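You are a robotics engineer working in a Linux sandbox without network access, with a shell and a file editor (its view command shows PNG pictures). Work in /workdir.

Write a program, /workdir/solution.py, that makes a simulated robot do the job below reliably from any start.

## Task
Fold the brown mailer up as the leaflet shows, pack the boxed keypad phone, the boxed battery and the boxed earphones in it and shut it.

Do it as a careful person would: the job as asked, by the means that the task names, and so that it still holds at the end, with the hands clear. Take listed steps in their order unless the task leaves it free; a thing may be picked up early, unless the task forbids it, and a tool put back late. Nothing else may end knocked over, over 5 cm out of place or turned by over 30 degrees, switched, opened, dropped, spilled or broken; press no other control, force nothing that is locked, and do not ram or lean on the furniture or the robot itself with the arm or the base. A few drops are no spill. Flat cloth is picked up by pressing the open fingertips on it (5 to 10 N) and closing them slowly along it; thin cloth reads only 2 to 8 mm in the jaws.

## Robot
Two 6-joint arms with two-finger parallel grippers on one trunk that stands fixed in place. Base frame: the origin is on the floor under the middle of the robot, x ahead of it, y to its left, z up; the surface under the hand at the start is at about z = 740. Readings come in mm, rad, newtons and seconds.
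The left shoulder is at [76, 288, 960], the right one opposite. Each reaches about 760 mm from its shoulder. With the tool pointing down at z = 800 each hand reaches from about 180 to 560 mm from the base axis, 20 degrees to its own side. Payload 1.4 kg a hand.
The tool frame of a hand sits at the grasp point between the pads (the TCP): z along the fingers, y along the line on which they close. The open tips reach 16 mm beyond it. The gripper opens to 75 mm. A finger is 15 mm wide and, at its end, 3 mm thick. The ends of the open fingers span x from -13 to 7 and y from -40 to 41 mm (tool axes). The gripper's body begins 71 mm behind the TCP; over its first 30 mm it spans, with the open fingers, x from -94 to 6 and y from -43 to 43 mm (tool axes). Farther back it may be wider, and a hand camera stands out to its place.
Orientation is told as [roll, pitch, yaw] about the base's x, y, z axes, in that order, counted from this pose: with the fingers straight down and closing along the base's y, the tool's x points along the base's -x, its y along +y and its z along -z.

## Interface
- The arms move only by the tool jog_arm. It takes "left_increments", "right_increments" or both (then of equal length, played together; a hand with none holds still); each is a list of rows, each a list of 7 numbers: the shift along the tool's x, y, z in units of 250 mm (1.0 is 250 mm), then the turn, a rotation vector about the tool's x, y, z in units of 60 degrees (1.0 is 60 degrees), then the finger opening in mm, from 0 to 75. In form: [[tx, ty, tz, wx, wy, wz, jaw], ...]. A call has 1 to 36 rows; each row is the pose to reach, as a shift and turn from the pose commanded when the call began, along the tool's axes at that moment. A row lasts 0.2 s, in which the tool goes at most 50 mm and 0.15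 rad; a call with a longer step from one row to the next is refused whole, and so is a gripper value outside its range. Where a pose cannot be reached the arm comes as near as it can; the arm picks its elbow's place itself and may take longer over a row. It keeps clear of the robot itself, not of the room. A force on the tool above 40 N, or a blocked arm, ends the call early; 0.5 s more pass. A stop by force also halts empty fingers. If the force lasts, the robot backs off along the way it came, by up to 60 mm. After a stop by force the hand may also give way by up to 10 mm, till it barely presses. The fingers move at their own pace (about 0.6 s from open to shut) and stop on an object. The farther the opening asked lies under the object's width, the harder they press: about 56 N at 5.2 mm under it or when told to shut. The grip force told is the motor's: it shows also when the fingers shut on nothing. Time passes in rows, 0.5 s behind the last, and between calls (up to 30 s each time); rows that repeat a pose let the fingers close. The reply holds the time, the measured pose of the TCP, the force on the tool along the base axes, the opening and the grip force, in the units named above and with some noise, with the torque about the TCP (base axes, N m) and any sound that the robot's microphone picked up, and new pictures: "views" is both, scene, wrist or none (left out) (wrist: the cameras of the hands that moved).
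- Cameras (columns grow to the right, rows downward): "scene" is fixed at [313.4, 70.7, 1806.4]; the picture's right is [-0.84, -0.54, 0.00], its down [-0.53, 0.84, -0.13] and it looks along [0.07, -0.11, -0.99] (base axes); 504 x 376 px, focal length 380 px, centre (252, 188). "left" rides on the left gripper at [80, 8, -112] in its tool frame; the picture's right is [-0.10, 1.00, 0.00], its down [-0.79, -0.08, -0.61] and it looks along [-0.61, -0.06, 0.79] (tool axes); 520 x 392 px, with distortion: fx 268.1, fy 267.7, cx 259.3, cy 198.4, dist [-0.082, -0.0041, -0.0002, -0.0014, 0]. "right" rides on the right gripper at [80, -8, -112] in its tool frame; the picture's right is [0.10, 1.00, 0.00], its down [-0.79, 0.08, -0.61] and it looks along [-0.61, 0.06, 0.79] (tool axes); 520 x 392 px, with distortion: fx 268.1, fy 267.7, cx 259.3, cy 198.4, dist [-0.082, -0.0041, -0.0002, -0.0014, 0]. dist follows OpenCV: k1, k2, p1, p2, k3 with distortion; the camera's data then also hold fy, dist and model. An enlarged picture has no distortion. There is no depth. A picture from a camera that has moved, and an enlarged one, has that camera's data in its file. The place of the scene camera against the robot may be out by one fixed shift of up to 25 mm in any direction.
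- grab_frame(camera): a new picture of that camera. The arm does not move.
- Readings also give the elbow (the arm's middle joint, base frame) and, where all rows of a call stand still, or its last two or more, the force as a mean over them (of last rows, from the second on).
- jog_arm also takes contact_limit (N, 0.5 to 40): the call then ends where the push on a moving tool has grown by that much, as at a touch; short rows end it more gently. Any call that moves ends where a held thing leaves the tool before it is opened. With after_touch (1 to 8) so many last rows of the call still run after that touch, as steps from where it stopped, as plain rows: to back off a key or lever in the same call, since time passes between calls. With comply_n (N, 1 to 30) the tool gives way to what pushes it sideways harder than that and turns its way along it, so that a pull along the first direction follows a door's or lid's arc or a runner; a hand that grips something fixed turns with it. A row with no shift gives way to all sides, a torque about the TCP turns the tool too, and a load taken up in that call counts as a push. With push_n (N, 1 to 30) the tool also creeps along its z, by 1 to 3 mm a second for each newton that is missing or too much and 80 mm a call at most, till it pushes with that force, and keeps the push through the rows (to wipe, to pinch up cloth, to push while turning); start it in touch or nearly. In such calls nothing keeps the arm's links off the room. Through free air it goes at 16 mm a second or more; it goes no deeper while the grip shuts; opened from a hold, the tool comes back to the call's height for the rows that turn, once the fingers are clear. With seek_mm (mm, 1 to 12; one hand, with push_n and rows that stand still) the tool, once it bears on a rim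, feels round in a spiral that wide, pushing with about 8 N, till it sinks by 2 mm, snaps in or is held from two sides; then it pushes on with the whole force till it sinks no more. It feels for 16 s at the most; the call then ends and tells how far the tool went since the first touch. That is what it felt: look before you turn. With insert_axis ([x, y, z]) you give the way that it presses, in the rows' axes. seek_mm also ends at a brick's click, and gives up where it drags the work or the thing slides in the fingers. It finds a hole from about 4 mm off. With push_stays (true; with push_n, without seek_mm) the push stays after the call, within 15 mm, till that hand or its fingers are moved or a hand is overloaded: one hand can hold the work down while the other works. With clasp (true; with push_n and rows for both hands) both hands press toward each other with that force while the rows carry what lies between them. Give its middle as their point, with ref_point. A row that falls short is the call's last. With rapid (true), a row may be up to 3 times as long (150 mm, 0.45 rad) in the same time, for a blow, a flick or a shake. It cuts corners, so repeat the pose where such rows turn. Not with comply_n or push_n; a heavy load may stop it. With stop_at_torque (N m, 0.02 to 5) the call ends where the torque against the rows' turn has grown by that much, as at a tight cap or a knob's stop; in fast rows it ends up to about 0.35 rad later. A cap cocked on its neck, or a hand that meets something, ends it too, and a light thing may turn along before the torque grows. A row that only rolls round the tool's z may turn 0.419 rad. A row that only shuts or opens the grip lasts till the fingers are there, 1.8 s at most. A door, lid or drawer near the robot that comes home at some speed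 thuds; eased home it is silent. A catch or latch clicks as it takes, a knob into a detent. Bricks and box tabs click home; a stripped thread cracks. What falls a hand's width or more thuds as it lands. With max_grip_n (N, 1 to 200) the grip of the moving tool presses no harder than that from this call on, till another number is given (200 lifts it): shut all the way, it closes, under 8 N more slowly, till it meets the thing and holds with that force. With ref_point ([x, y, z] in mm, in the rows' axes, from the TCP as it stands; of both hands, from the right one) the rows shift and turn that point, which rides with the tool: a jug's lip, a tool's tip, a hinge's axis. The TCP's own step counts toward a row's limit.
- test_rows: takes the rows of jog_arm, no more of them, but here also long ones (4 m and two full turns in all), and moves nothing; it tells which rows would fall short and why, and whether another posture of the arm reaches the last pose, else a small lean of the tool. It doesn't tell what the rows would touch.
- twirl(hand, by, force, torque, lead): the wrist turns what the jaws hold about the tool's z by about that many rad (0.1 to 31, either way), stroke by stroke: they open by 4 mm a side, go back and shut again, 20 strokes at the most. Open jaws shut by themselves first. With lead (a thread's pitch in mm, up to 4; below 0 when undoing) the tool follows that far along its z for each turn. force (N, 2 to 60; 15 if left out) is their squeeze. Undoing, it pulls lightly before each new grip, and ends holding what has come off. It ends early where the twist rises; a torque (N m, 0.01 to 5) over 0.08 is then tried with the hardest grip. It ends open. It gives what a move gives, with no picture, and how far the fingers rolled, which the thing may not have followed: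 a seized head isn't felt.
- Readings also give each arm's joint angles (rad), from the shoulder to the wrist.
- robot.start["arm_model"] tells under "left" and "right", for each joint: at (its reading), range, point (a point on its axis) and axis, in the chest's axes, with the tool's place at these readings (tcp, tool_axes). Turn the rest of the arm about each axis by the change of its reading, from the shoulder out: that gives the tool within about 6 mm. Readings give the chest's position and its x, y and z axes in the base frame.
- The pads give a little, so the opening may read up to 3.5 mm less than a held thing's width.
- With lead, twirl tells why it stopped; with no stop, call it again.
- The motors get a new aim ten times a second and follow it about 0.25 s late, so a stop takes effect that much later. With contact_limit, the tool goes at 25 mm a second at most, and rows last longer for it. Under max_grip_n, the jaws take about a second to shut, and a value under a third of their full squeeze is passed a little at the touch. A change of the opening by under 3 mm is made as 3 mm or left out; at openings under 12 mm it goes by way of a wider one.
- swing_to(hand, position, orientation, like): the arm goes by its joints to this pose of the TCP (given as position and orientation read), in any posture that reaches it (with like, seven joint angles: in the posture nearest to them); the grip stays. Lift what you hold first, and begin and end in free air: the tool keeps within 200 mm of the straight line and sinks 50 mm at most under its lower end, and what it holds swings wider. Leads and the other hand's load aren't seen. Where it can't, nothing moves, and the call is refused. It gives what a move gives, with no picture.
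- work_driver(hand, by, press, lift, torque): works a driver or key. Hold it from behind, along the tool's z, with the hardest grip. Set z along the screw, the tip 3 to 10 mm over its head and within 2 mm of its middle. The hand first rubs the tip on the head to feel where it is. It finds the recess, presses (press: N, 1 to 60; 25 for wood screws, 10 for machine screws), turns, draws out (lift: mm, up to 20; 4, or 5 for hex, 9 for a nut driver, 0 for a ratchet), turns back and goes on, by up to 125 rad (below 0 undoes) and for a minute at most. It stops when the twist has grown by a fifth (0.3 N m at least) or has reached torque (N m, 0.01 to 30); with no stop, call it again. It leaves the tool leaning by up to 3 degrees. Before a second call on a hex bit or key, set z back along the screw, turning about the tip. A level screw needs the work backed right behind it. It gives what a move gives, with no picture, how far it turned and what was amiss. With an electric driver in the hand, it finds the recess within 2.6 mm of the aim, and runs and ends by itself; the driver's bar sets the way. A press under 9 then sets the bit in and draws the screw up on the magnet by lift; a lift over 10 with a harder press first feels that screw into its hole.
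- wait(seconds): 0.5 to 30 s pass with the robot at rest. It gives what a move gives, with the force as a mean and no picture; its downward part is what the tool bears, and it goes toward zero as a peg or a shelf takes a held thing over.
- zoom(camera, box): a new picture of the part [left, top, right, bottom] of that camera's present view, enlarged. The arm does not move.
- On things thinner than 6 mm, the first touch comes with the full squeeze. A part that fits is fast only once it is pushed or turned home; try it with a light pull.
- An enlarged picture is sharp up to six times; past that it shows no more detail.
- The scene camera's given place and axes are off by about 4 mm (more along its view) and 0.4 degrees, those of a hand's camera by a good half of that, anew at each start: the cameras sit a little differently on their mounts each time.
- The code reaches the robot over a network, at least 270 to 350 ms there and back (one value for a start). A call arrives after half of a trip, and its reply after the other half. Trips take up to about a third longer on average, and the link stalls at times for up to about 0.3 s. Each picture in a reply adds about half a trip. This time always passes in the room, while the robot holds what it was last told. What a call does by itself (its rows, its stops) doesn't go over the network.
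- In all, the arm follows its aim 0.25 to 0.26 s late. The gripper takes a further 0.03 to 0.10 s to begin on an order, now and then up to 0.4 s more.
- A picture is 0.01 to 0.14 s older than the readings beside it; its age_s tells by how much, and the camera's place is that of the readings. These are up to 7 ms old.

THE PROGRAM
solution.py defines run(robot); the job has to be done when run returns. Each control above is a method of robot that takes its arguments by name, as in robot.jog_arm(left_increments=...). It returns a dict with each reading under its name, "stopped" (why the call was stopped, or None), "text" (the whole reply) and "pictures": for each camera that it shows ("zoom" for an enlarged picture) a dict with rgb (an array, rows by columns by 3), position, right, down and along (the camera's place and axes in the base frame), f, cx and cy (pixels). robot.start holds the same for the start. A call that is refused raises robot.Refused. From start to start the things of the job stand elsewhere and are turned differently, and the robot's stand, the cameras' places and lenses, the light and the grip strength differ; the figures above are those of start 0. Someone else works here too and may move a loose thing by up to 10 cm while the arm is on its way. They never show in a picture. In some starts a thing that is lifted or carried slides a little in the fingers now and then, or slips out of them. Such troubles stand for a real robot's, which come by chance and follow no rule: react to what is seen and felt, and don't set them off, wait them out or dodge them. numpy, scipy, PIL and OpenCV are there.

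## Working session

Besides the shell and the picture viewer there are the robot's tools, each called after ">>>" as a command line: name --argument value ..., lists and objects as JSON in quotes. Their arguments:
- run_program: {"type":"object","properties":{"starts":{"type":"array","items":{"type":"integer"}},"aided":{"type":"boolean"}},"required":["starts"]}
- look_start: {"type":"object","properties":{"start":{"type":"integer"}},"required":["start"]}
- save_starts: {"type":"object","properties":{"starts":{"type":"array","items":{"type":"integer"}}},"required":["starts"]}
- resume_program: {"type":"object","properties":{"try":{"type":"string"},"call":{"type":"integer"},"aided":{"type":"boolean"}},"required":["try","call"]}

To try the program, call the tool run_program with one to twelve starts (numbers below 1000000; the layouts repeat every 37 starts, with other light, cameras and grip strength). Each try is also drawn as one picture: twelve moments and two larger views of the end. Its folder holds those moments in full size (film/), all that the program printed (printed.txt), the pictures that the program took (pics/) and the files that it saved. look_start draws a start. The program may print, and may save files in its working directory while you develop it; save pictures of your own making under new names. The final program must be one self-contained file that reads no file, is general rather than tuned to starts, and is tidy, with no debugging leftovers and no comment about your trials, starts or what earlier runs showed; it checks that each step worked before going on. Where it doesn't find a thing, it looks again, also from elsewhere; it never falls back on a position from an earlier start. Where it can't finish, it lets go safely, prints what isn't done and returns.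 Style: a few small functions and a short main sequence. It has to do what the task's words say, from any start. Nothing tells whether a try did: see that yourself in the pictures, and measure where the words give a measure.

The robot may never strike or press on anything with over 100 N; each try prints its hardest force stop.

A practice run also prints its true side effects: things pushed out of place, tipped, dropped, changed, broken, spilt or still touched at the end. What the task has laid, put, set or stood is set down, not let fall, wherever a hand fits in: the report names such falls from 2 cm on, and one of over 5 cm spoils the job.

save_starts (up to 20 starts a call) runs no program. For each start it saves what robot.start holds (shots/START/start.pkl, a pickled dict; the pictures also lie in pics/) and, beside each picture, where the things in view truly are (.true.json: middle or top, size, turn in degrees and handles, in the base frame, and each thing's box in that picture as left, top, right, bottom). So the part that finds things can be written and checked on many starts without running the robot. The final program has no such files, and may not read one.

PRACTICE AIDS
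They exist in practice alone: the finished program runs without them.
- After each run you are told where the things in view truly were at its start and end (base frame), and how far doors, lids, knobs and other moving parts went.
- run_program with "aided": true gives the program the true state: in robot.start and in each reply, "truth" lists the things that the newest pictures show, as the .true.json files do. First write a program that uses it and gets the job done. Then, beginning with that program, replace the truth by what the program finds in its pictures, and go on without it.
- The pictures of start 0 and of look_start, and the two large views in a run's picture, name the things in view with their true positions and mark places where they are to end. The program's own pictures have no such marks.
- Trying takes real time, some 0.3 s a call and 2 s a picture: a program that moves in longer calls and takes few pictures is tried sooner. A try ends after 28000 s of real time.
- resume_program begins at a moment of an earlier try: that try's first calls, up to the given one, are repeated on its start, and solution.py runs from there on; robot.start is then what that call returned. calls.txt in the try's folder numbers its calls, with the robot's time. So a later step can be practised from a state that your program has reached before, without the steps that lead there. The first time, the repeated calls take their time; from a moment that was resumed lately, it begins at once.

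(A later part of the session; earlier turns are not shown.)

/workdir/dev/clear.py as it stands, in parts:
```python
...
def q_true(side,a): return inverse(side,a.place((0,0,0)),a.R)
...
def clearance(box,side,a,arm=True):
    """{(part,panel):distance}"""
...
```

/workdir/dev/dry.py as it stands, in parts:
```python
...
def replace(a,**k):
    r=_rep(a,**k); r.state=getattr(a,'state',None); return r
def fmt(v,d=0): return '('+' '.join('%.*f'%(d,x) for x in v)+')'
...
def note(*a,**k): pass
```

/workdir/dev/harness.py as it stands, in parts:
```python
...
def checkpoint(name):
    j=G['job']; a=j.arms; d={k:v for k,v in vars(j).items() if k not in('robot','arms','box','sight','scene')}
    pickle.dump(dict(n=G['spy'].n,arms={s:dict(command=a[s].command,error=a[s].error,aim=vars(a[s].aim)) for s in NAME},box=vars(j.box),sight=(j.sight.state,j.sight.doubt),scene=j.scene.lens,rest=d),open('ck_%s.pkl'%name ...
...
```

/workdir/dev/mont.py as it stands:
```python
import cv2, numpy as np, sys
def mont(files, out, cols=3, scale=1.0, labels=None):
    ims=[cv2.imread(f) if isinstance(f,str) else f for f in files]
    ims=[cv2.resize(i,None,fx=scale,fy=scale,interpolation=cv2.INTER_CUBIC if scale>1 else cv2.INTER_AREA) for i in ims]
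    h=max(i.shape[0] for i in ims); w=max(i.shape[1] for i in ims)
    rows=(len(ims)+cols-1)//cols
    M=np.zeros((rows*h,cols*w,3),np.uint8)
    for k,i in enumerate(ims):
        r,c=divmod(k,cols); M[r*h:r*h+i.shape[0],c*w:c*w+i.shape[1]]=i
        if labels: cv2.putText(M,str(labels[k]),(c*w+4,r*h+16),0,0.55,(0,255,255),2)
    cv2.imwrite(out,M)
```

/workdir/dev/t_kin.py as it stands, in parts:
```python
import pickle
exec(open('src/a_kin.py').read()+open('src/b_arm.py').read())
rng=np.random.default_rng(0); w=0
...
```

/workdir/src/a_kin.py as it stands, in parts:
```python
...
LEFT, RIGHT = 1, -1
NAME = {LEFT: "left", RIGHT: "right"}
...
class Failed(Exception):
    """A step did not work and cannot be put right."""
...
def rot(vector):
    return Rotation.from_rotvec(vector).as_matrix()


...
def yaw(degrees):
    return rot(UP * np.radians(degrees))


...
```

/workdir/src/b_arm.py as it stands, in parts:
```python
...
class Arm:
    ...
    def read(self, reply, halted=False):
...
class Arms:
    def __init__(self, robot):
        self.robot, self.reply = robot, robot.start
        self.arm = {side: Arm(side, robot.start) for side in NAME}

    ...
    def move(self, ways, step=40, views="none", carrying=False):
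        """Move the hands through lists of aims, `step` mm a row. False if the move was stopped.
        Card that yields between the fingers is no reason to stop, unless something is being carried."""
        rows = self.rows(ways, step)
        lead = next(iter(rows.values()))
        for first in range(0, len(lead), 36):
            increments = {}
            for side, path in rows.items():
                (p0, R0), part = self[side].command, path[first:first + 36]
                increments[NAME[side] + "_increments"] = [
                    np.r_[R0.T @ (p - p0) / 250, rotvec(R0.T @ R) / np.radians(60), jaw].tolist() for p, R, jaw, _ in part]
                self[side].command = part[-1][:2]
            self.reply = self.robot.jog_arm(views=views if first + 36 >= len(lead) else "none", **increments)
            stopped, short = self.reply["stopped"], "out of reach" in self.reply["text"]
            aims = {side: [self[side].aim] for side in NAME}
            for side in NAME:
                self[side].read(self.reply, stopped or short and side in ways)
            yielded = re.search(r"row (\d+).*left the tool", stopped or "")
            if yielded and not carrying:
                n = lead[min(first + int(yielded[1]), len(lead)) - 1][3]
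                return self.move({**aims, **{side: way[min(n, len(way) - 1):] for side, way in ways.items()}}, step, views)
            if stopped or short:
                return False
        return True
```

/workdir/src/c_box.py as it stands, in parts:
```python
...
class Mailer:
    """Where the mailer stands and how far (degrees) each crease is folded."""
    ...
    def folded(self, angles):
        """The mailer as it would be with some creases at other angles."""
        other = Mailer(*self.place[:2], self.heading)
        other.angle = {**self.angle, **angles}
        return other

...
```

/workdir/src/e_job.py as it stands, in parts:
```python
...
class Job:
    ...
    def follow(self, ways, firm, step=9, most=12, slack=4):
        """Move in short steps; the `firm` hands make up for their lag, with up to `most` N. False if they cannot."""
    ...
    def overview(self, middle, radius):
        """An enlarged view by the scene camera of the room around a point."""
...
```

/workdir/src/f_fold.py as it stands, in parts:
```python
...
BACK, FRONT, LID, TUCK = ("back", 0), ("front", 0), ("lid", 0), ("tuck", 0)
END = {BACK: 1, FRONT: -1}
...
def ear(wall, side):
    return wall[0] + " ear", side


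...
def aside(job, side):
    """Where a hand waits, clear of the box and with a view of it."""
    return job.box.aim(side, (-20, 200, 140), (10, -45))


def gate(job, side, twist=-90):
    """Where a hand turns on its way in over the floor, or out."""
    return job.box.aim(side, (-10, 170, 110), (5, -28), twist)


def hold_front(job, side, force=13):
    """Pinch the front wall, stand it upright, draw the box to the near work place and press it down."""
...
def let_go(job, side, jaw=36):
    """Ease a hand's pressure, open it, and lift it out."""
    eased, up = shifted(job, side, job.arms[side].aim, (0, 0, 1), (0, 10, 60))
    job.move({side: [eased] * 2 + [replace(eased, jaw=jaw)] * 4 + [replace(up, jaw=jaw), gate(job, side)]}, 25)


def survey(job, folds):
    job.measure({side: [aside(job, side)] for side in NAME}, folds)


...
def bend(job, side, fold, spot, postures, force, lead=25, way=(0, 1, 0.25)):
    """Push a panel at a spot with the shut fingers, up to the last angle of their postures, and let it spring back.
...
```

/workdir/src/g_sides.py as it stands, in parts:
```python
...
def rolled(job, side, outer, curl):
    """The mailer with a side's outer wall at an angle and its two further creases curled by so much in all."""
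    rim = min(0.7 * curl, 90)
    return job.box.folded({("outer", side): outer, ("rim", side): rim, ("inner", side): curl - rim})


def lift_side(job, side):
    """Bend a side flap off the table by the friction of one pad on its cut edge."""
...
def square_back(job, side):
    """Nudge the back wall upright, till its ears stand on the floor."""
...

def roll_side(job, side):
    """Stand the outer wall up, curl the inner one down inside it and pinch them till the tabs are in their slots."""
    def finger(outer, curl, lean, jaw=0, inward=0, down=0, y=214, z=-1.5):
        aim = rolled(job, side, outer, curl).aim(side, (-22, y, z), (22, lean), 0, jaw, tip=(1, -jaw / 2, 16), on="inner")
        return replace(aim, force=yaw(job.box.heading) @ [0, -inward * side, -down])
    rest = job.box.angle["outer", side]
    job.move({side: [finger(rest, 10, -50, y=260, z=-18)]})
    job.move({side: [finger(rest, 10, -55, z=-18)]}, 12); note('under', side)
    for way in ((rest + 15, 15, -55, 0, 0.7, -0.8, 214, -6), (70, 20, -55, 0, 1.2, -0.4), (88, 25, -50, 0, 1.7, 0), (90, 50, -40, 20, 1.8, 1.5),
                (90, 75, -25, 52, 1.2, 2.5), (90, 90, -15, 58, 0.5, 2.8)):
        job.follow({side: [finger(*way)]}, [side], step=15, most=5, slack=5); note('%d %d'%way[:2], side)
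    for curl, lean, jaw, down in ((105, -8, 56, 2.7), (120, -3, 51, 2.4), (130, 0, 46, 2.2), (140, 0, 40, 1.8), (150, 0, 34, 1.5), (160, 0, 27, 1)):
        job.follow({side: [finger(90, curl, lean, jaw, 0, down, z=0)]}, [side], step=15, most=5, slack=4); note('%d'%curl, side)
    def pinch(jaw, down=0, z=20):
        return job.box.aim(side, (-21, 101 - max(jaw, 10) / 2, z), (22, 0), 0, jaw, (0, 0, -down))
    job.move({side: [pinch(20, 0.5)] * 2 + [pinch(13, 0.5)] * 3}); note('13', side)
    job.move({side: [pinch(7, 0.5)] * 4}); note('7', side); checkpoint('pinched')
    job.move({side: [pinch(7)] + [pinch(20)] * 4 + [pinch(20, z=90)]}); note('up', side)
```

View /workdir/runs/050_start30/film.png

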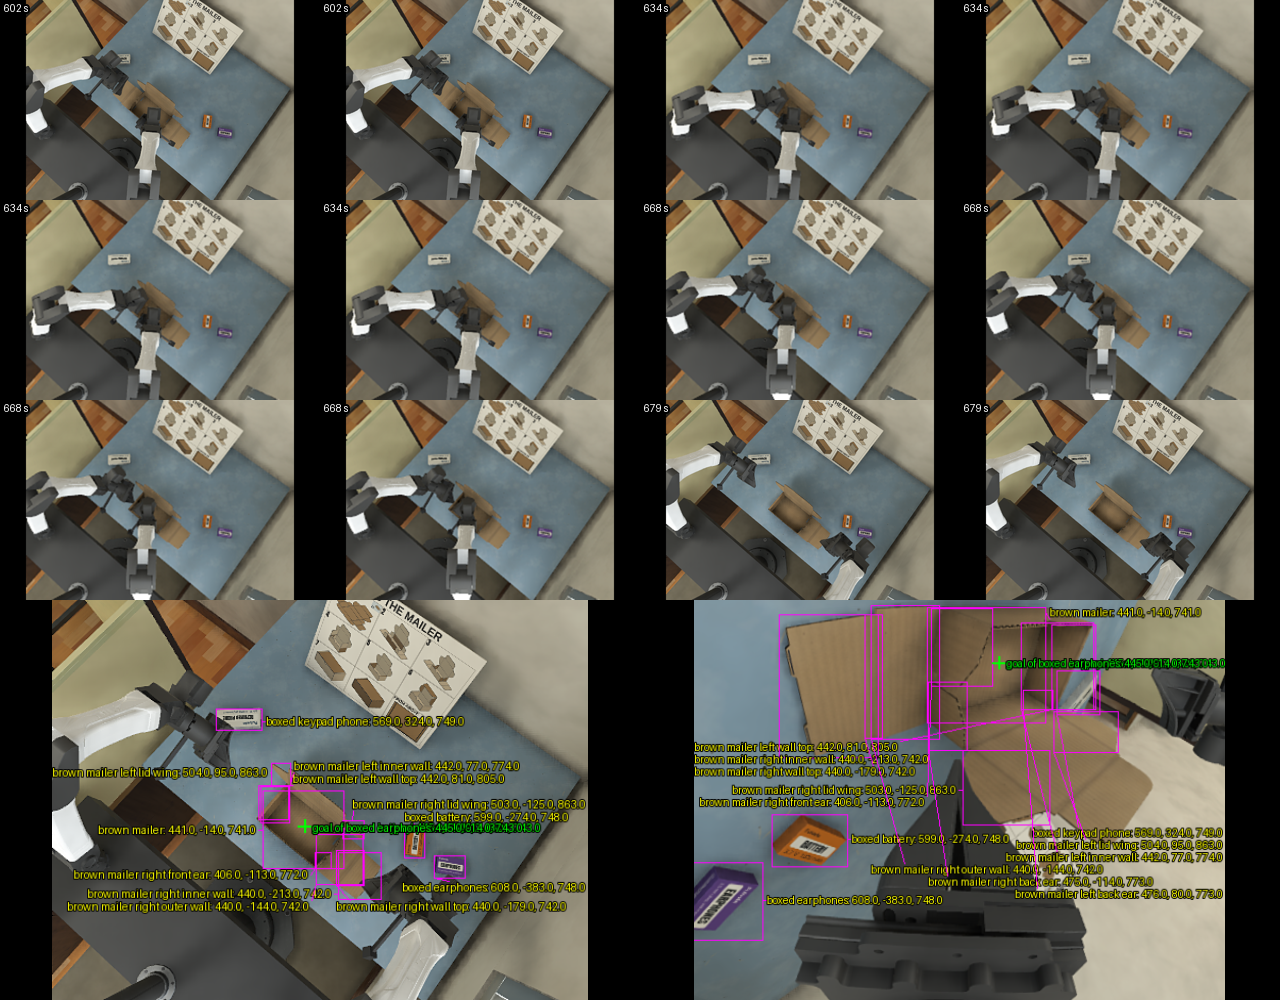

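```bash
cd /workdir && cat dev/clear.py | head -120; python - <<'E'
import pickle,json
L=pickle.load(open('runs/050_start30/log.pkl','rb'))
for t in L[-1]['truth']: print(t)
print(L[-1]['text'][:1500])
E
```

```text
# offline clearance model; exec'd after the src files
from scipy.ndimage import distance_transform_edt as _edt
_F={}
for _k,_o in OUTLINES.items():
    _m=np.zeros((1200,1400),'u1'); cv2.fillPoly(_m,[np.round((_o+[300,300])*2*16).astype('i4')],1,8,4); _F[_k]=(_edt(1-_m)/2).astype('f4')
def _cloud():
    C={}
    P=[]
    for z in np.r_[16:-20:-2.,-20:-58:-3.]:
        xb=np.interp(z,[-58,-47,-35,-20,0,16],[-94,-92,-55,-37,-17,-4.5]); th=np.interp(z,[-58,-55,-20,0,16],[24,24,10,5,2.5])
        for x in np.linspace(xb,7,max(4,int((7-xb)/4))): P+=[(x,0,z),(x,th,z)]
        for y in np.linspace(0,th,max(2,int(th/3))): P+=[(xb,y,z),(7,y,z)]
    P=np.array(P); C['tip']=P[P[:,2]>=8]; C['fing']=P[P[:,2]<8]
    g=np.mgrid[-94:7.1:20j,-45:45:19j,-85:-60:6j].reshape(3,-1).T
    C['body']=g[(abs(g[:,0]+43.5)>50)|(abs(g[:,1])>44)|(g[:,2]>-61)]
    a=np.linspace(0,2*np.pi,28,endpoint=False)
    C['motor']=np.array([(-44+30*np.cos(t),30*np.sin(t),z) for t in a for z in np.arange(-200,-85,6.)])
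    C['cam']=np.r_[[(x,y,-121+z) for x in np.arange(-14,70,4.) for y in(-7,7) for z in(-6,6)],np.mgrid[66:96:7j,-18:18:7j,-136:-106:7j].reshape(3,-1).T]
    return C
CLOUD=_cloud()
def links(side,q):
    P=np.array([[60,300,919],[80,300,960],[80,300,1224],[20,300,1469],[-19.5,300,1543],[20,264.7,1543.]])*[1,side,1]
    A=np.array([[0,0,-side],[0,1,0],[0,1,0],[0,1,0],[-side,0,0],[0,1,0.]]); R=np.eye(3); p=np.zeros(3); out=[]
    for i,r in enumerate(rot(A*q[:,None])):
        p=p+R@(P[i]-r@P[i]); R=R@r; out.append((R,R@P[i]+p))
    t,T=forward(side,q)[:2]; return out+[(T,t)]
CAPS=[(1,(0,0,0),(0,0,264),36),(2,(0,-20,0),(0,20,0),38),(2,(-58,0,40),(-60,0,230),32),(3,(0,-15,0),(0,15,0),34),(3,(-50,0,20),(-50,0,74),28),(3,(-65,0,74),(-20,0,74),30),
 (5,(0,50,0),(0,-35,0),31),(6,(-80,-32,-72),(-80,32,-72),16),(6,(-44,-32,-72),(-44,32,-72),16),(6,(-7,-32,-72),(-7,32,-72),16),(6,(-80,0,-95),(-80,0,-85),18),(6,(0,0,-121),(78,0,-121),8),(6,(80,0,-121),(80,0,-120),15),
 (7,(0,1,12),(-3,10,-55),5),(7,(-5,2,10),(-50,12,-42),6),(7,(-85,12,-56),(-3,12,-56),12)]
def caps(s,q,jaw):
    L=links(s,q); A=[];B=[];r=[];idx=[]
    for k,(l,a,b,rad) in enumerate(CAPS):
        for sg in ((1,-1) if l==7 else (s if l<6 else 1,)):
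            R,p=L[min(l,6)]; f=lambda v:R@(np.array([v[0],sg*(v[1]+(jaw/2 if l==7 else 0)),v[2]]))+p
            A.append(f(a));B.append(f(b));r.append(rad);idx.append(k)
    return np.array(A),np.array(B),np.array(r),idx
def segdist(A,B,C,D):
    u=(B-A)[:,None];v=(D-C)[None];w=A[:,None]-C[None]
    a=(u*u).sum(-1);b=(u*v).sum(-1);c=(v*v).sum(-1);d=(u*w).sum(-1);e=(v*w).sum(-1)
    s=np.clip((b*e-c*d)/(a*c-b*b+1e-6),0,1);t=np.clip((b*s+e)/c,0,1);s=np.clip((b*t-d)/a,0,1)
    return np.linalg.norm(w+s[...,None]*u-t[...,None]*v,axis=-1)
def armgap(ql,qr,jl,jr):
    A,B,r,i=caps(1,ql,jl);E,F,s,j=caps(-1,qr,jr);d=segdist(A,B,E,F)-r[:,None]-s[None]
    k=np.unravel_index(d.argmin(),d.shape);return d.min(),i[k[0]],j[k[1]]
def trunk(side,q,jaw):
    A,B,r,i=caps(side,q,jaw); P=A[4:]+(B-A)[4:]*np.linspace(0,1,6)[:,None,None]
    return (np.hypot(np.maximum(P[...,0]-163,0),np.maximum(P[...,2]-875,0))-r[4:]).min()
def q_true(side,a): return inverse(side,a.place((0,0,0)),a.R)
def q_cmd(side,a):
    q,m=q_true(side,a); p,R,P,A=forward(side,q); dq=np.cross(A,a.point-P)@np.array(a.force,float)/STIFFNESS
    q=q+dq; return q,min(m,*(q-LOW),*(HIGH-q)),abs(dq).max()
def short(k): return ''.join(w[0] for w in k[0].split())+{0:k[0][1:3],1:'L',-1:'R'}[k[1]]
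_C={}
def clearance(box,side,a,arm=True):
    """{(part,panel):distance}"""
    X=[];lab=[];rad=[];p=a.place((0,0,0))
    for n,P in CLOUD.items():
        if n in('tip','fing'): P=P+[0,a.jaw/2,0]; P=np.r_[P,P*[1,-1,1]]
        X.append(P@a.R.T+p); lab.append(n); rad.append(np.zeros(len(P)))
    if arm:
        A,B,r,i=caps(side,q_true(side,a)[0],0); t=np.linspace(0,1,12)[:,None,None]
        X.append((A[:7]+(B-A)[:7]*t).reshape(-1,3)); lab.append('arm'); rad.append(np.tile(r[:7],12))
    ends=np.r_[0,np.cumsum([len(x) for x in X])[:-1]]; X=(np.concatenate(X)-box.place)@yaw(box.heading); rad=np.concatenate(rad)
    out={(n,'table'):d for n,d in zip(lab,np.minimum.reduceat(X[:,2]-rad,ends))}
    key=tuple(box.angle.values())
    if _C.get('k')!=key: _C.update(k=key,F={k:box.frame(*k) for k in OUTLINES})
    FR=_C['F']
    for k in OUTLINES:
        R,p=FR[k]; Y=(X-p)@R; I=np.clip(np.round((Y[:,:2]+300)*2).astype(int),0,[1399,1199])
        d2=_F[k][I[:,1],I[:,0]]; d=np.hypot(d2,np.maximum(abs(Y[:,2]-1.5)-1.5,0))-rad
        for n,v,s,e in zip(lab,np.minimum.reduceat(d,ends),ends,np.r_[ends[1:],len(d)]):
            if v<1.5 and n!='arm':
                groups=[np.arange(s,e)]
                if n in('tip','fing'):
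                    a1,a2=len(CLOUD['tip']),len(CLOUD['fing']); groups=[np.r_[j*a1:(j+1)*a1,2*a1+j*a2:2*a1+(j+1)*a2] for j in (0,1)]
                    if a.jaw<1: groups=[np.concatenate(groups)]
                for g in groups:
                    w=Y[g,2][d2[g]==0]-1.5
                    if len(w) and d[g[(g>=s)&(g<e)]].min()<1.5: v=min(v,-min(w.max(),-w.min())-1.5)
            out[n,short(k)]=v
    return out
def draw(box,aims,views=((200,25),(270,5),(180,5),(180,89)),size=380,scale=.8,mid=(0,0,70)):
    ims=[]
    for az,el in views:
        d=-np.array([np.cos(np.radians(az))*np.cos(np.radians(el)),np.sin(np.radians(az))*np.cos(np.radians(el)),np.sin(np.radians(el))]); r=unit(np.cross(d,UP)); V=np.c_[r,np.cross(d,r),d]
        pts=[];col=[]
        for n,(k,o) in enumerate(OUTLINES.items()):
            R,p=box.frame(*k); yy,xx=np.nonzero(_F[k][::2,::2]==0); P=np.c_[xx-300,yy-300,xx*0+1.5]@R.T+p
            pts.append(P); col.append(np.tile(np.array([90,140,190])*(.55+.45*abs(R[:,2]@unit([.3,.5,.8])))+[n%3*14,n%2*14,0],(len(P),1)))
        for side,a in aims.items():
            for n,P in CLOUD.items():
                if n in('tip','fing'): P=P+[0,a.jaw/2,0]; P=np.r_[P,P*[1,-1,1]]
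                P=(P@a.R.T+a.place((0,0,0))-box.place)@yaw(box.heading); pts.append(P); col.append(np.tile({'tip':(0,0,255),'fing':(0,150,0) if side>0 else (200,0,0)}.get(n,(90,90,90)),(len(P),1)))
        P=(np.concatenate(pts)-mid)@V; col=np.concatenate(col); o=np.argsort(-P[:,2]); I=np.round(P[o,:2]*scale+size/2).astype(int); ok=((I>=0)&(I<size-1)).all(1)
        im=np.full((size,size,3),255,'u1'); I=I[ok]; c=col[o][ok]
        im[np.c_[I[:,1],I[:,1]+1,I[:,1],I[:,1]+1].ravel(),np.c_[I[:,0],I[:,0],I[:,0]+1,I[:,0]+1].ravel()]=np.repeat(c,4,0); ims.append(im)
    return ims
def camview(box,side,a,scale=.6):
    p=a.place((0,0,0))+a.R@[80,8*side,-112]; R=a.R@np.array([[-.1*side,1,0],[-.79,-.08*side,-.61],[-.61,-.06*side,.79]]).T
    v=View.__new__(View); v.R,v.p=R,p; v.lens=dict(f=268,cx=259,cy=198,dist=[-.082,0,0,0,0])
    im=np.zeros((392,520,3),'u1'); im[:]=(160,120,80); pts=[];col=[]
    for n,(k,o) in enumerate(OUTLINES.items()):
        Rk,pk=box.frame(*k); yy,xx=np.nonzero(_F[k]==0); P=(np.c_[xx/2-300,yy/2-300,xx*0+1.5]@Rk.T+pk)@yaw(box.heading).T+box.place
        pts.append(P); col.append(np.tile(np.array([70,120,170])*(.55+.45*abs(Rk[:,2]@unit([.3,.5,.8])))+[n%3*14,n%2*14,0],(len(P),1)))
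    for n in('tip','fing','body'):
        P=CLOUD[n]
        if n!='body': P=P+[0,a.jaw/2,0]; P=np.r_[P,P*[1,-1,1]]
        P=(P[:,None]+np.random.uniform(-2,2,(1,40,3))).reshape(-1,3)
        pts.append(P@a.R.T+a.place((0,0,0))); col.append(np.full((len(P),3),40))
    P=np.concatenate(pts); col=np.concatenate(col); z=(P-p)@R[:,2]; o=np.argsort(-z); o=o[z[o]>10]; r,c=v.project(P[o]); r=r.round().astype(int); c=c.round().astype(int); ok=(r>=0)&(r<391)&(c>=0)&(c<519)
    r,c=r[ok],c[ok]; im[np.c_[r,r+1,r,r+1].ravel(),np.c_[c,c,c+1,c+1].ravel()]=np.repeat(col[o][ok],4,0)
    return cv2.resize(im,None,fx=scale,fy=scale,interpolation=cv2.INTER_AREA)
{'name': 'brown mailer', 'centre': [441.0, -14.0, 741.0], 'size': [196.0, 118.0, 3.0], 'yaw': -91.0, 'tilt': 0, 'foot_top_z': [740.0, 743.0]}
{'name': 'boxed keypad phone', 'centre': [569.0, 324.0, 749.0], 'size': [124.0, 54.0, 19.0], 'yaw': 132.0, 'tilt': 0, 'foot_top_z': [740.0, 759.0]}
{'name': 'brown mailer inside', 'top': [445.0, -14.0, 743.0], 'size': [152.0, 91.0], 'yaw': -91.0}
{'name': 'boxed battery', 'centre': [599.0, -274.0, 748.0], 'size': [68.0, 44.0, 16.0], 'yaw': 30.0, 'tilt': 0, 'foot_top_z': [740.0, 756.0]}
{'name': 'boxed earphones', 'centre': [608.0, -383.0, 748.0], 'size': [72.0, 46.0, 17.0], 'yaw': -61.0, 'tilt': 0, 'foot_top_z': [740.0, 757.0]}
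{'name': 'brown mailer left lid wing', 'centre': [504.0, 95.0, 863.0], 'handles': [[504.0, 118.0, 875.0]], 'moves': 'turns', 'axis': [0.02, 0.0, 1.0], 'pivot': [504.0, 72.0, 860.0], 'now': 1.4, 'shut_open': [90.0, 0.0]}
{'name': 'brown mailer right lid wing', 'centre': [503.0, -125.0, 863.0], 'handles': [[503.0, -148.0, 875.0]], 'moves': 'turns', 'axis': [-0.02, 0.0, -1.0], 'pivot': [503.0, -102.0, 860.0], 'now': 0.0, 'shut_open': [90.0, 0.0]}
{'name': 'brown mailer left wall top', 'centre': [442.0, 81.0, 805.0], 'moves': 'turns', 'axis': [1.0, -0.01, 0.0], 'pivot': [442.0, 84.0, 805.0], 'now': 81.6, 'shut_open': [90.0, 0.0]}
{'name': 'brown mailer right inner wall', 'centre': [440.0, -213.0, 742.0], 'handles': [[439.0, -237.0, 742.0]], 'moves': 'turns', 'axis': [-1.0, 0.01, 0.0], 'pivot': [440.0, -182.0, 742.0], 'now': -0.0, 'shut_open': [90.0, 0.0]}
{'name': 'brown mailer right wall top', 'centre': [440.0, -179.0, 742.0], 'moves': 'turns', 'axis': [-1.0, 0.01, 0.0], 'pivot': [440.0, -176.0, 742.0], 'now': 0.4, 'shut_open': [90.0, 0.0]}
{'name': 'brown mailer left outer wall', 'centre': [442.0, 84.0, 773.0], 'moves': 'turns', 'axis': [1.0, -0.01, 0.0], 'pivot': [442.0, 84.0, 741.0], 'now': 89.6, 'shut_open': [90.0, 0.0]}
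{'name': 'brown mailer right front ear', 'centre': [406.0, -113.0, 772.0], 'handles': [[427.0, -116.0, 769.0]], 'moves': 'turns', 'axis': [-0.03, 0.0, 1.0], 'pivot': [380.0, -109.0, 774.0], 'now': 81.4, 'shut_open': [90.0, 0.0]}
{'name': 'brown mailer left front ear', 'centre': [409.0, 81.0, 773.0], 'handles': [[429.0, 81.0, 769.0]], 'moves': 'turns', 'axis': [0.03, 0.0, -1.0], 'pivot': [382.0, 81.0, 774.0], 'now': 89.5, 'shut_open': [90.0, 0.0]}
{'name': 'brown mailer left inner wall', 'centre': [442.0, 77.0, 774.0], 'handles': [[442.0, 77.0, 751.0]], 'moves': 'turns', 'axis': [1.0, -0.01, 0.0], 'pivot': [442.0, 78.0, 806.0], 'now': 97.6, 'shut_open': [90.0, 0.0]}
{'name': 'brown mailer right outer wall', 'centre': [440.0, -144.0, 742.0], 'moves': 'turns', 'axis': [-1.0, 0.01, 0.0], 'pivot': [440.0, -113.0, 741.0], 'now': 0.2, 'shut_open': [90.0, 0.0]}
{'name': 'brown mailer right back ear', 'centre': [475.0, -114.0, 773.0], 'handles': [[454.0, -117.0, 769.0]], 'moves': 'turns', 'axis': [-0.04, 0.0, -1.0], 'pivot': [501.0, -110.0, 774.0], 'now': 80.2, 'shut_open': [90.0, 0.0]}
time: 678.5
left_position: [417.3, 199.0, 891.5]
left_orientation: [-0.77, -0.239, 0.032]
left_force: [0.4, 0.5, 0.2]
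left_mean force: [2.01, 0.24, -0.35]
left_wrist_torque: [-0.01, 0.03, 0.01]
left_grip_width: 0.0
left_grip_force: 41.7
left_joint angles: [-0.04, 0.41, 0.0, 1.859, 0.642, 0.799, -0.012]
left_elbow: [185.1, 305.0, 1202.1]
right_position: [413.4, -226.2, 894.5]
right_orientation: [0.774, -0.211, -0.089]
right_force: [-1.8, -0.3, -0.4]
right_mean force: [-4.09, 0.68, 0.0]
right_wrist_torque: [-0.03, 0.0, -0.01]
right_grip_width: 0.0
right_grip_force: 36.2
right_joint angles: [-0.119, 0.401, 0.0, 1.861, 0.695, 0.792, -0.04]
right_elbow: [181.9, -315.0, 1202.8]
left joints allow a turn about the tool's z of: [2.094, -2.094]
right joints allow a turn about the tool's z of: [2.094, -2.094]
chest position: [-0.0, 0.0, 959.9]
chest axes: [[1.0, 0.0, 0.0], [0.0, 1.0, 0.0], [0.0, 0.0, 1.0]]
```

```bash
cd /workdir && python - <<'E'
import re
s=open('src/b_arm.py').read()
s=s.replace("self.robot, self.reply = robot, robot.start\n","self.robot, self.reply, self.clicks = robot, robot.start, 0\n")
s=s.replace("""            aims = {side: [self[side].aim] for side in NAME}
""","""            self.clicks += str(self.reply.get("heard")).count("click")
            aims = {side: [self[side].aim] for side in NAME}
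""")
open('src/b_arm.py','w').write(s)
s=open('src/g_sides.py').read()
i=s.index('def roll_side')
s=s[:i]+'''ROLL = [                                    # outer wall's angle, curl, finger's lean, jaw, push inward and down, its depth
    (70, 20, -55, 0, 1.2, -0.4, -1.5), (88, 25, -50, 0, 1.7, 0, -1.5), (90, 50, -40, 20, 1.8, 1.5, -1.5),
    (90, 75, -25, 52, 1.2, 2.5, -1.5), (90, 90, -15, 58, 0.5, 2.8, -1.5), (90, 105, -8, 56, 0, 2.7, 0),
    (90, 120, -3, 51, 0, 2.4, 0), (90, 130, 0, 46, 0, 2.2, 0), (90, 140, 0, 40, 0, 1.8, 0),
    (90, 150, 0, 34, 0, 1.5, 0), (90, 160, 0, 27, 0, 1, 0)]


def roll_side(job, side):
    """Stand the outer wall up, curl the inner one down inside it with one finger, and pinch the two together."""
    def finger(outer, curl, lean, jaw, inward, down, z, y=214):
        aim = rolled(job, side, outer, curl).aim(side, (-22, y, z), (22, lean), 0, jaw, tip=(1, -jaw / 2, 16), on="inner")
        return replace(aim, force=yaw(job.box.heading) @ [0, -inward * side, -down])

    def pinch(jaw, down=0.5, z=20):
        return job.box.aim(side, (-21, 101 - max(jaw, 10) / 2, z), (22, 0), 0, jaw, (0, 0, -down))
    rest = job.box.angle["outer", side]
    job.move({side: [finger(rest, 10, -50, 0, 0, 0, -18, 260)]})
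    job.move({side: [finger(rest, 10, -55, 0, 0, 0, -18)]}, 12); note('under', side)
    for row in [(rest + 15, 15, -55, 0, 0.7, -0.8, -6)] + ROLL:
        job.follow({side: [finger(*row)]}, [side], step=15, most=5, slack=4 + (row[1] < 100))
        if row[1] in (25, 90, 130, 160): note('%d %d' % row[:2], side)
    job.move({side: [pinch(20)] * 2 + [pinch(13)] * 3})
    job.move({side: [pinch(7)] * 4}); note('7', side)
    job.move({side: [pinch(7, 0)] + [pinch(20, 0)] * 4 + [pinch(20, 0, 90)]}); note('up', side)
    job.box.angle.update({("outer", side): 90, ("rim", side): 80, ("inner", side): 99})


def seat_tabs(job, side, push):
    """Press the double wall down while the other hand pushes its inner foot out, over the slots."""
    def rim(z, down=0, inward=0):
        return job.box.aim(side, (-12, 94, z), (22, -36), 0, 0, (0, -inward, -down))

    def foot(y, z, push=0):
        return job.box.aim(-side, (-12, -y, z), (22, -36), 0, 0, (0, -push, 0))
    over = job.box.aim(-side, (-15, 60, 130), (22, -25))
    job.move({side: [gate(job, side, 0), rim(90)], -side: [over, foot(40, 90)]})
    job.move({side: [rim(75), rim(69, 1), rim(68, 5)], -side: [foot(70, 30), foot(78, 15)]}, 10); note('on', side, -side)
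    job.move({side: [rim(68, 5, push / 3)] * 2 + [rim(68, 2 * push, push / 3)] * 3, -side: [foot(87, 14, 1), foot(88, 14, push)]}, 5); note('push', side, -side)
    job.move({side: [rim(68, 8)], -side: [foot(75, 15)]}, 10)
    job.move({side: [rim(69), rim(95), gate(job, side, 0)], -side: [foot(40, 90), over]})


def fold_side(job, side):
    """Raise a side's outer wall and roll its inner wall over the ears, till both tabs have clicked into the floor."""
    locked = job.arms.clicks + 2
    hold_front(job, -side)
    square_back(job, side)
    for _ in range(4):
        if job.box.angle["outer", side] < 15:
            lift_side(job, side)
    roll_side(job, side)
    let_go(job, -side)
    job.box.angle.update({BACK: 87, FRONT: 88})
    for push in (4, 6, 8):
        survey(job, {})
        if job.arms.clicks >= locked:
            return
        seat_tabs(job, side, push)
    raise Failed("the tabs of the %s wall do not lock" % NAME[side])
'''
open('src/g_sides.py','w').write(s)
E
cat > dev/x15.py <<'E'
def main(job):
    for side in (LEFT,RIGHT):
        fold_side(job,side); checkpoint('side%d'%side)
    job.overview(job.box.place,200)
def PRE(job):
    job.box.angle.update({BACK:85,FRONT:88,LID:1,**{ear(w,s):83 for w in END for s in NAME}}); job.arms.state=dict(job.box.angle); job.move({s:[aside(job,s)] for s in NAME})
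    type(job.arms).clicks=property(lambda s,c=[0]:(c.__setitem__(0,c[0]+1),c[0])[1])
RESUME=('043_start30','ears')
E
./dry x15 at=425,-10,0 && ./mk x15
```

```text
hold_front:61 r.tip-fro=-8@3
hold_front:65 r.tip-fro=-8@0
square_back:30 l.tip-wL=-5@0
roll_side:55 gap16[9,15]@8
roll_side:57 l.fing-iL=-14@2
roll_side:58 l.fing-rL=-48@0 l.fing-iL=-19@0
roll_side:59 gap26[9,15]@5 l.fing-rL=-48@0 l.fing-iL=-19@0
let_go:72 r.tip-fro=-10@0
seat_tabs:72 r.body-lid=6@1
seat_tabs:73 gap23[14,14]@1 r.body-lid=6@0
seat_tabs:74 gap27[13,14]@0 r.body-lid=6@0
seat_tabs:75 r.body-lid=7@0
hold_front:61 l.tip-fro=-8@3
hold_front:65 l.tip-fro=-8@0
square_back:29 r m-0.22[0:far+0]
square_back:30 r m-0.16[0:far+0] r.tip-wR=-10@0
square_back:31 r m0.12[0:far+0] r.tip-wR=-10@0
roll_side:55 gap16[15,9]@8
roll_side:57 r.fing-iR=-14@2
roll_side:58 r.fing-rR=-48@0 r.fing-iR=-19@0
roll_side:59 gap26[15,9]@5 r.fing-rR=-48@0 r.fing-iR=-19@0
let_go:72 l.tip-fro=-10@0
seat_tabs:72 l.body-lid=6@1
seat_tabs:73 gap23[14,14]@1 l.body-lid=6@0
seat_tabs:74 gap27[14,13]@0 l.body-lid=6@0
seat_tabs:75 l.body-lid=7@0
rows 524 aims 187
```

>>> resume_program --try "043_start30" --call 289 --aided true

```text
start 30: the program ran to its end; ended at 777 s after 114 calls; force stops 0; side effects: none; picture: runs/051_start30/film.png
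truly, at the start (base frame, mm): brown mailer middle [409.0, -78.0, 741.0], turned -84.0 degrees; boxed keypad phone middle [569.0, 327.0, 749.0], turned 131.0 degrees; brown mailer inside top [413.0, -78.0, 743.0], turned -84.0 degrees; boxed battery middle [599.0, -274.0, 748.0], turned 30.0 degrees; boxed earphones middle [608.0, -383.0, 748.0], turned -61.0 degrees; brown mailer left front ear middle [308.0, 34.0, 741.0], turned to -0.0 degrees (shut 90.0, open 0.0); brown mailer left outer wall middle [396.0, 51.0, 741.0], turned to -0.0 degrees (shut 90.0, open 0.0); brown mailer left wall top middle [393.0, 86.0, 741.0], turned to 0.0 degrees (shut 90.0, open 0.0); brown mailer left inner wall middle [390.0, 120.0, 741.0], turned to 0.0 degrees (shut 90.0, open 0.0); brown mailer front wall middle [319.0, -87.0, 741.0], turned to 0.0 degrees (shut 90.0, open 0.0); brown mailer left back ear middle [486.0, 51.0, 741.0], turned to 0.0 degrees (shut 90.0, open 0.0); brown mailer back wall middle [499.0, -70.0, 741.0], turned to -0.0 degrees (shut 90.0, open 0.0); brown mailer right front ear middle [332.0, -208.0, 741.0], turned to -0.0 degrees (shut 90.0, open 0.0); brown mailer right outer wall middle [421.0, -208.0, 741.0], turned to -0.0 degrees (shut 90.0, open 0.0); brown mailer left lid wing middle [577.0, 49.0, 741.0], turned to 0.0 degrees (shut 90.0, open 0.0); brown mailer right inner wall middle [428.0, -277.0, 741.0], turned to 0.0 degrees (shut 90.0, open 0.0)
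truly, at the end (base frame, mm): brown mailer middle [445.0, -14.0, 741.0], turned -91.0 degrees; boxed keypad phone middle [569.0, 324.0, 749.0], turned 132.0 degrees; brown mailer inside top [449.0, -14.0, 743.0], turned -91.0 degrees; boxed battery middle [599.0, -274.0, 748.0], turned 30.0 degrees; boxed earphones middle [608.0, -383.0, 748.0], turned -61.0 degrees; brown mailer left lid wing middle [506.0, 96.0, 863.0], turned to 1.2 degrees (shut 90.0, open 0.0); brown mailer right lid wing middle [503.0, -125.0, 863.0], turned to 1.2 degrees (shut 90.0, open 0.0); brown mailer left wall top middle [447.0, 82.0, 805.0], turned to 80.4 degrees (shut 90.0, open 0.0); brown mailer right wall top middle [444.0, -109.0, 805.0], turned to 80.8 degrees (shut 90.0, open 0.0); brown mailer left outer wall middle [447.0, 85.0, 773.0], turned to 89.6 degrees (shut 90.0, open 0.0); brown mailer left front ear middle [414.0, 82.0, 772.0], turned to 89.5 degrees (shut 90.0, open 0.0); brown mailer right outer wall middle [444.0, -112.0, 773.0], turned to 89.6 degrees (shut 90.0, open 0.0); brown mailer left inner wall middle [447.0, 78.0, 775.0], turned to 98.9 degrees (shut 90.0, open 0.0); brown mailer right inner wall middle [444.0, -105.0, 775.0], turned to 98.5 degrees (shut 90.0, open 0.0); brown mailer lid middle [505.0, -15.0, 862.0], turned to 1.1 degrees (shut 90.0, open 0.0); brown mailer tuck flap middle [505.0, -15.0, 947.0], turned to -0.0 degrees (shut 90.0, open 0.0)
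truly, parts that move: brown mailer left front ear turns from 90 (shut) to 0 (open) degrees: -0 at the start, -0 to 90 on the way, 89.5 at the end; brown mailer left outer wall turns from 90 (shut) to 0 (open) degrees: -0 at the start, -0 to 90.4 on the way, 89.6 at the end; brown mailer left wall top turns from 90 (shut) to 0 (open) degrees: 0 at the start, 0 to 92.9 on the way, 80.4 at the end; brown mailer left inner wall turns from 90 (shut) to 0 (open) degrees: 0 at the start, 0 to 102.3 on the way, 98.9 at the end; brown mailer front wall turns from 90 (shut) to 0 (open) degrees: 0 at the start, 0 to 91.2 on the way, 89.5 at the end; brown mailer left back ear turns from 90 (shut) to 0 (open) degrees: 0 at the start, 0 to 90.1 on the way, 89.5 at the end; brown mailer back wall turns from 90 (shut) to 0 (open) degrees: -0 at the start, -0 to 92.3 on the way, 88 at the end; brown mailer right front ear turns from 90 (shut) to 0 (open) degrees: -0 at the start, -0 to 90 on the way, 89.5 at the end
294  see 256 (429.6 -11.4) -0.4 /(442 -15) -1 bac=76.8/76.9
304 square l(48 122 119) F(-1.3 -0.4 -0.8) r(-62 45 38) F(-0.2 -1.8 -12.4) w2 M(441 -15) h-1 t2 wL=5.6 feR=81.5 fro=90.5 beL=80.6 beR=80.3 bac=92.3 feL=81.4
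305 off l(74 184 117) F(-0.2 0.3 0.3) M(441 -15) h-1 t0 fro=88.4 wL=1.5 bac=87.6 lid=1.5
308 lifted l(-33 146 115) F(-0.6 -0.9 0.8) w56 r(-62 45 38) F(-0.2 -1.9 -12.5) w2  iL=8.2 rL=9 feL=86.4 oL=58.5 beL=83.7 bac=83.8
310  see 230 (428.6 -8.3) -0.4 /(441 -15) -1 oL=25.9/None rL=2.0/0.9
312 under l(-20 212 44) F(0.1 -1.0 -0.1)  iL=1 rL=0.9 oL=25.8 feL=81.5 beL=80.7
324 88 25 l(-22 83 116) F(0.0 -1.2 -0.4)  iL=6.7 rL=7.9 feL=90 oL=90.4 beL=90 bac=81.8
329 90 90 l(-21 46 69) F(0.5 0.5 -4.0) w58  rL=65.2 iL=25.7
332 90 130 l(-21 56 37) F(0.4 0.5 -3.1) w46  iL=51.7 rL=84.1 bac=83.7
336 90 160 l(-21 72 23) F(0.1 1.3 -2.4) w28  iL=67 oL=89 rL=92.9 bac=84.7
  STOP 337 stopped in row 5 (left hand): the held thing left the tool; the commanded pose is now the measured o
339 7 l(-22 94 20) F(0.2 0.3 -0.3) w9 M(442 -12) h0 t0 iL=102.3 rL=78.1
340 up l(-21 93 86) F(-0.7 0.3 1.9) w20  iL=101
342  see 438 (425.4 -5.9) 0.5 /(439 -13) 0 
344 on l(-26 107 50) F(0.2 -1.0 -1.7) r(-16 -76 13) F(0.1 0.2 0.0) M(439 -13) h0 t0 
  ! 345 heard click, click
345 push l(-38 110 39) F(-0.1 -0.6 -1.0) r(-15 -102 25) F(-0.0 -1.1 0.2) M(438 0) h-1 t0 iL=99 rL=80.3 bac=87.7
348  see 465 (431.8 -8.4) -0.8 /(446 -14) -1 
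== checkpoint side1 348 t=672
352  see 211 (432.9 -11.7) -0.7 /(445 -13) -1 bac=88.0/88.1
360 square r(48 122 118) F(-1.2 0.4 0.3) l(-62 49 37) F(0.0 -1.5 -12.2) w2 M(445 -14) h-1 t2 wR=10.6 fro=91.2 bac=91.2
361 off r(71 185 114) F(-0.0 0.4 0.8) M(445 -14) h-1 t1 wR=1.3
364 lifted r(-36 145 113) F(-0.4 -0.9 2.0) w56 l(-62 49 37) F(0.1 -1.5 -12.4) w2 M(445 -13) h-1 t0 fro=89.4 iR=8.3 rR=12.5 feR=86.8 oR=55.7
366  see 235 (432.3 -13.3) -0.8 /(445 -13) -1 oR=24.2/None rR=5.1/4.4
368 under r(-25 211 39) F(1.0 -0.7 0.4)  iR=1 rR=4.4 oR=24 feR=81.9 bac=88.5
380 88 25 r(-21 82 114) F(0.3 -0.9 0.2)  iR=5.3 rR=9.8 feR=89.9 oR=90.4
388 90 90 r(-23 48 69) F(-0.7 0.4 1.0) w58  rR=88.7 iR=7.7 oR=85.6 beR=89.1
392 90 130 r(-20 54 38) F(0.6 0.7 -2.1) w46  iR=33.8 rR=98.5 oR=88.5
397 90 160 r(-21 72 22) F(0.1 1.7 -2.0) w28  iR=62.4
  ! 399 heard click, click
399 7 r(-20 91 23) F(0.6 0.5 -1.9) w9 M(445 -14) h-1 t0 iR=99.7 rR=80.6
400 up r(-26 91 88) F(0.6 -0.1 0.2) w20  iR=98.5
402  see 415 (430.8 -9.8) -0.6 /(445 -14) -1 
== checkpoint side-1 402 t=776
```

```bash
cd /workdir && python - <<'E'
s=open('src/g_sides.py').read()
s=s.replace("return job.box.aim(side, (-12, 94, z), (22, -36), 0, 0, (0, -inward, -down))","return job.box.aim(side, (-12, 81, z), (22, -52), 0, 0, (0, -inward, -down))")
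s=s.replace("[rim(75), rim(69, 1), rim(68, 5)]","[rim(73), rim(66, 1), rim(65, 5)]").replace("[rim(68, 5, push / 3)] * 2 + [rim(68, 2 * push, push / 3)] * 3","[rim(65, 5, push / 3)] * 2 + [rim(65, 2.5 * push, push / 3)] * 3").replace("[rim(68, 8)]","[rim(65, 8)]").replace("rim(69), rim(95)","rim(67), rim(95)")
open('src/g_sides.py','w').write(s)
E
cat > src/i_lid.py <<'E'


# ---------------------------------------------------------------- the lid

def fold_tuck(job, side, peak=150):
    """Take the tuck flap loosely between the fingers, from the side, and roll the hand about its crease."""
    def fork(angle, jaw, out=0):
        box = job.box.folded({TUCK: angle})
        return box.aim(side, (268 + 0.36 * out, 58 + out, 1.5), (0, -70), -90, jaw, on="tuck", roll=-angle - box.angle[LID] + 90 - box.angle[BACK])
    rest, after = job.box.angle[TUCK], 0.57 * peak
    job.move({side: [fork(rest, 40, 110), fork(rest, 40, 50)]})
    job.move({side: [fork(rest, 40), fork(rest, 6), fork(rest, 6), fork(rest, 6)]}, 15); note('fork', side)
    for angle in np.linspace(rest, peak, 6)[1:]:
        job.move({side: [fork(angle - 15, 6), fork(angle, 6)]}, 10); note('%d' % angle, side)
    job.move({side: [fork(angle, 6) for angle in np.linspace(peak, after, 5)] + [fork(after, 24)] * 2 + [fork(after, 24, 70)]}, 15); note('off', side)
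    job.box.angle[TUCK] = after


WING_STROKE = [(0, -8, -60, 0), (60, 5, -60, 0), (100, 18, -58, 0), (140, 30, -52, -15)]


def fold_lid(job):
    """Crease the tuck flap and both wings."""
    for side in NAME:
        hold_front(job, -side)
        if side == LEFT:
            fold_tuck(job, side)
        bend(job, side, ("wing", side), (168, 125), WING_STROKE, 1.5)
        let_go(job, -side)
        survey(job, {LID: (-10, 40), TUCK: (40, 110), ("wing", side): (30, 110)})
E
cat > dev/x16.py <<'E'
def main(job):
    fold_lid(job); checkpoint('creased')
    job.overview(job.box.place,200)
def PRE(job):
    job.box.angle.update({BACK:88,FRONT:89,LID:1,**{ear(w,s):89 for w in END for s in NAME},**{(n,s):a for n,a in (('outer',90),('rim',81),('inner',98)) for s in NAME}}); job.arms.state=dict(job.box.angle); job.move({s:[aside(job,s)] for s in NAME})
RESUME=('051_start30','side-1')
E
sed -i 's/job.box.angle.update({f:EXPECT(s,f,r) for f,r in folds.items()})/XX/' dry; sed -i 's/def EXPECT(s,f,r):/def EXPECT(s,f,r):\n    if s.box.angle[f]>60: return s.box.angle[f]/' dry
./dry x16 at=430,-10,0
```

```text
hold_front:61 r.tip-fro=-9@3
hold_front:65 r.tip-fro=-9@0
fold_tuck:11 l m0.07[0:q4+0]
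fold_tuck:14 l m-0.75[1:q4+8] l.body-feL=-1@9 l.body-oL=-3@9 l.body-rL=-8@9 l.body-iL=4@8 l.fing-oL=-7@9 l.fing-rL=-26@9 l.fing-iL=-8@9 l.body-wL=-15@9 l.arm-table=-15@9 l.body-beL=-0@9 l.fing-beL=-5@9
fold_tuck:15 l m-0.75[0:q4+0] l.arm-table=-15@0 l.body-feL=-1@1 l.fing-beL=-5@0 l.body-beL=-1@1 l.fing-oL=-7@0 l.body-oL=-3@2 l.fing-rL=-26@0 l.body-rL=-9@1 l.fing-iL=-8@1 l.body-iL=4@1 l.body-wL=-15@0
bend:223 l m-0.41[0:far+0]
bend:224 l m-0.11[0:far+0] l.tip-wL=-6@0
bend:225 l m0.19[0:far+0]
let_go:72 r.tip-fro=-10@0
hold_front:61 l.tip-fro=-10@3
hold_front:65 l.tip-fro=-10@0
bend:223 r m-0.50[0:far+0]
bend:224 r m-0.19[0:far+0] r.tip-wR=-6@0
bend:225 r m0.13[0:far+0]
let_go:72 l.tip-fro=-10@0
rows 288 aims 97
```

```bash
cd /workdir && cat > dev/p4.py <<'E'
from dry import *
box=Mailer(430,-10,0); box.angle.update({BACK:88,FRONT:89,LID:1,**{ear(w,s):89 for w in END for s in NAME},**{(n,s):a for n,a in (('outer',90),('rim',81),('inner',98)) for s in NAME}})
side=1
for al in (-10,0,8,14,20):
  for be in (0,8):
    out=[]
    for t,lid in ((0,1),(45,0),(90,-5),(115,-10),(135,-12)):
        b=box.folded({TUCK:t,LID:lid}); a=b.aim(side,(268,62,1.5),(0,al-90),-90,6,on='tuck',roll=-t-lid+2)
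        a.R=rot(np.radians([-be,0,0]))@a.R
        q,m=q_true(side,a); c=clearance(b,side,a); k=min(((v,k) for k,v in c.items() if k[0] not in('tip','fing') or k[1]!='tuc'))
        out.append('%d m%.2f q%s %s%.0f'%(t,m,fmt(q[3:],1),'-'.join(k[1]),k[0]))
    print(al,be,*out,sep=' | ')
E
python dev/p4.py
```

```text
-10 | 0 | 0 m-0.52 q(-2.1 0.2 0.9) fing-lid21 | 45 m-1.02 q(-2.6 0.1 0.6) fing-lid20 | 90 m-1.38 q(2.9 0.0 1.0) body-wL10 | 115 m-0.31 q(1.3 0.0 2.4) body-wL-10 | 135 m-0.47 q(0.8 0.1 2.5) body-wL-25
-10 | 8 | 0 m-0.80 q(-2.3 0.3 1.2) fing-lid16 | 45 m-1.16 q(-2.7 0.3 0.7) fing-lid16 | 90 m-1.38 q(-2.9 0.2 0.2) body-wL7 | 115 m-1.39 q(-2.9 0.1 -0.1) body-wL-13 | 135 m-1.24 q(-2.8 0.0 -0.6) body-wL-28
0 | 0 | 0 m0.12 q(-1.0 0.2 0.0) fing-lid26 | 45 m0.13 q(-1.2 0.2 -0.8) fing-lid25 | 90 m0.14 q(-1.4 0.2 -1.4) body-wL24 | 115 m0.10 q(-1.4 0.2 -1.8) body-wL2 | 135 m-0.05 q(-1.4 0.2 -2.1) body-wL-15
0 | 8 | 0 m-0.41 q(-1.9 0.2 0.8) fing-lid22 | 45 m-0.54 q(-2.1 0.2 -0.0) fing-lid22 | 90 m-0.65 q(-2.2 0.2 -0.8) body-wL22 | 115 m-0.67 q(-2.2 0.2 -1.1) body-wL0 | 135 m-0.66 q(-2.2 0.2 -1.5) body-wL-18
8 | 0 | 0 m0.18 q(-0.0 0.2 -0.7) tip-lid26 | 45 m0.28 q(-0.7 0.3 -1.1) tip-lid25 | 90 m0.16 q(-1.4 0.3 -1.5) tip-lid24 | 115 m-0.10 q(-1.6 0.3 -1.7) body-wL12 | 135 m-0.27 q(-1.8 0.3 -1.9) body-wL-8
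8 | 8 | 0 m0.11 q(-1.0 0.1 0.0) fing-lid26 | 45 m0.12 q(-1.4 0.3 -0.6) tip-lid25 | 90 m-0.38 q(-1.9 0.4 -1.1) tip-lid24 | 115 m-0.55 q(-2.1 0.4 -1.3) body-wL10 | 135 m-0.65 q(-2.2 0.4 -1.6) body-wL-10
14 | 0 | 0 m0.27 q(0.4 0.3 -0.9) tip-lid26 | 45 m0.40 q(-0.5 0.4 -1.2) tip-lid25 | 90 m0.14 q(-1.4 0.5 -1.5) tip-lid24 | 115 m-0.19 q(-1.7 0.5 -1.7) body-wL19 | 135 m-0.40 q(-1.9 0.5 -1.8) body-wL-2
14 | 8 | 0 m0.15 q(-0.2 0.2 -0.6) tip-lid26 | 45 m0.34 q(-1.1 0.4 -0.8) tip-lid25 | 90 m-0.29 q(-1.8 0.5 -1.2) tip-lid24 | 115 m-0.54 q(-2.1 0.5 -1.4) body-wL17 | 135 m-0.68 q(-2.2 0.5 -1.6) body-wL-5
20 | 0 | 0 m0.37 q(0.6 0.4 -1.0) tip-lid26 | 45 m0.53 q(-0.4 0.6 -1.2) tip-lid25 | 90 m0.13 q(-1.4 0.6 -1.5) tip-lid24 | 115 m-0.26 q(-1.8 0.6 -1.7) tip-lid20 | 135 m-0.50 q(-2.0 0.6 -1.8) body-oL1
20 | 8 | 0 m0.24 q(0.3 0.3 -0.9) tip-lid26 | 45 m0.45 q(-0.8 0.5 -1.0) tip-lid25 | 90 m-0.24 q(-1.8 0.6 -1.3) tip-lid24 | 115 m-0.54 q(-2.1 0.7 -1.5) tip-lid19 | 135 m-0.71 q(-2.2 0.7 -1.6) body-oL-13
```

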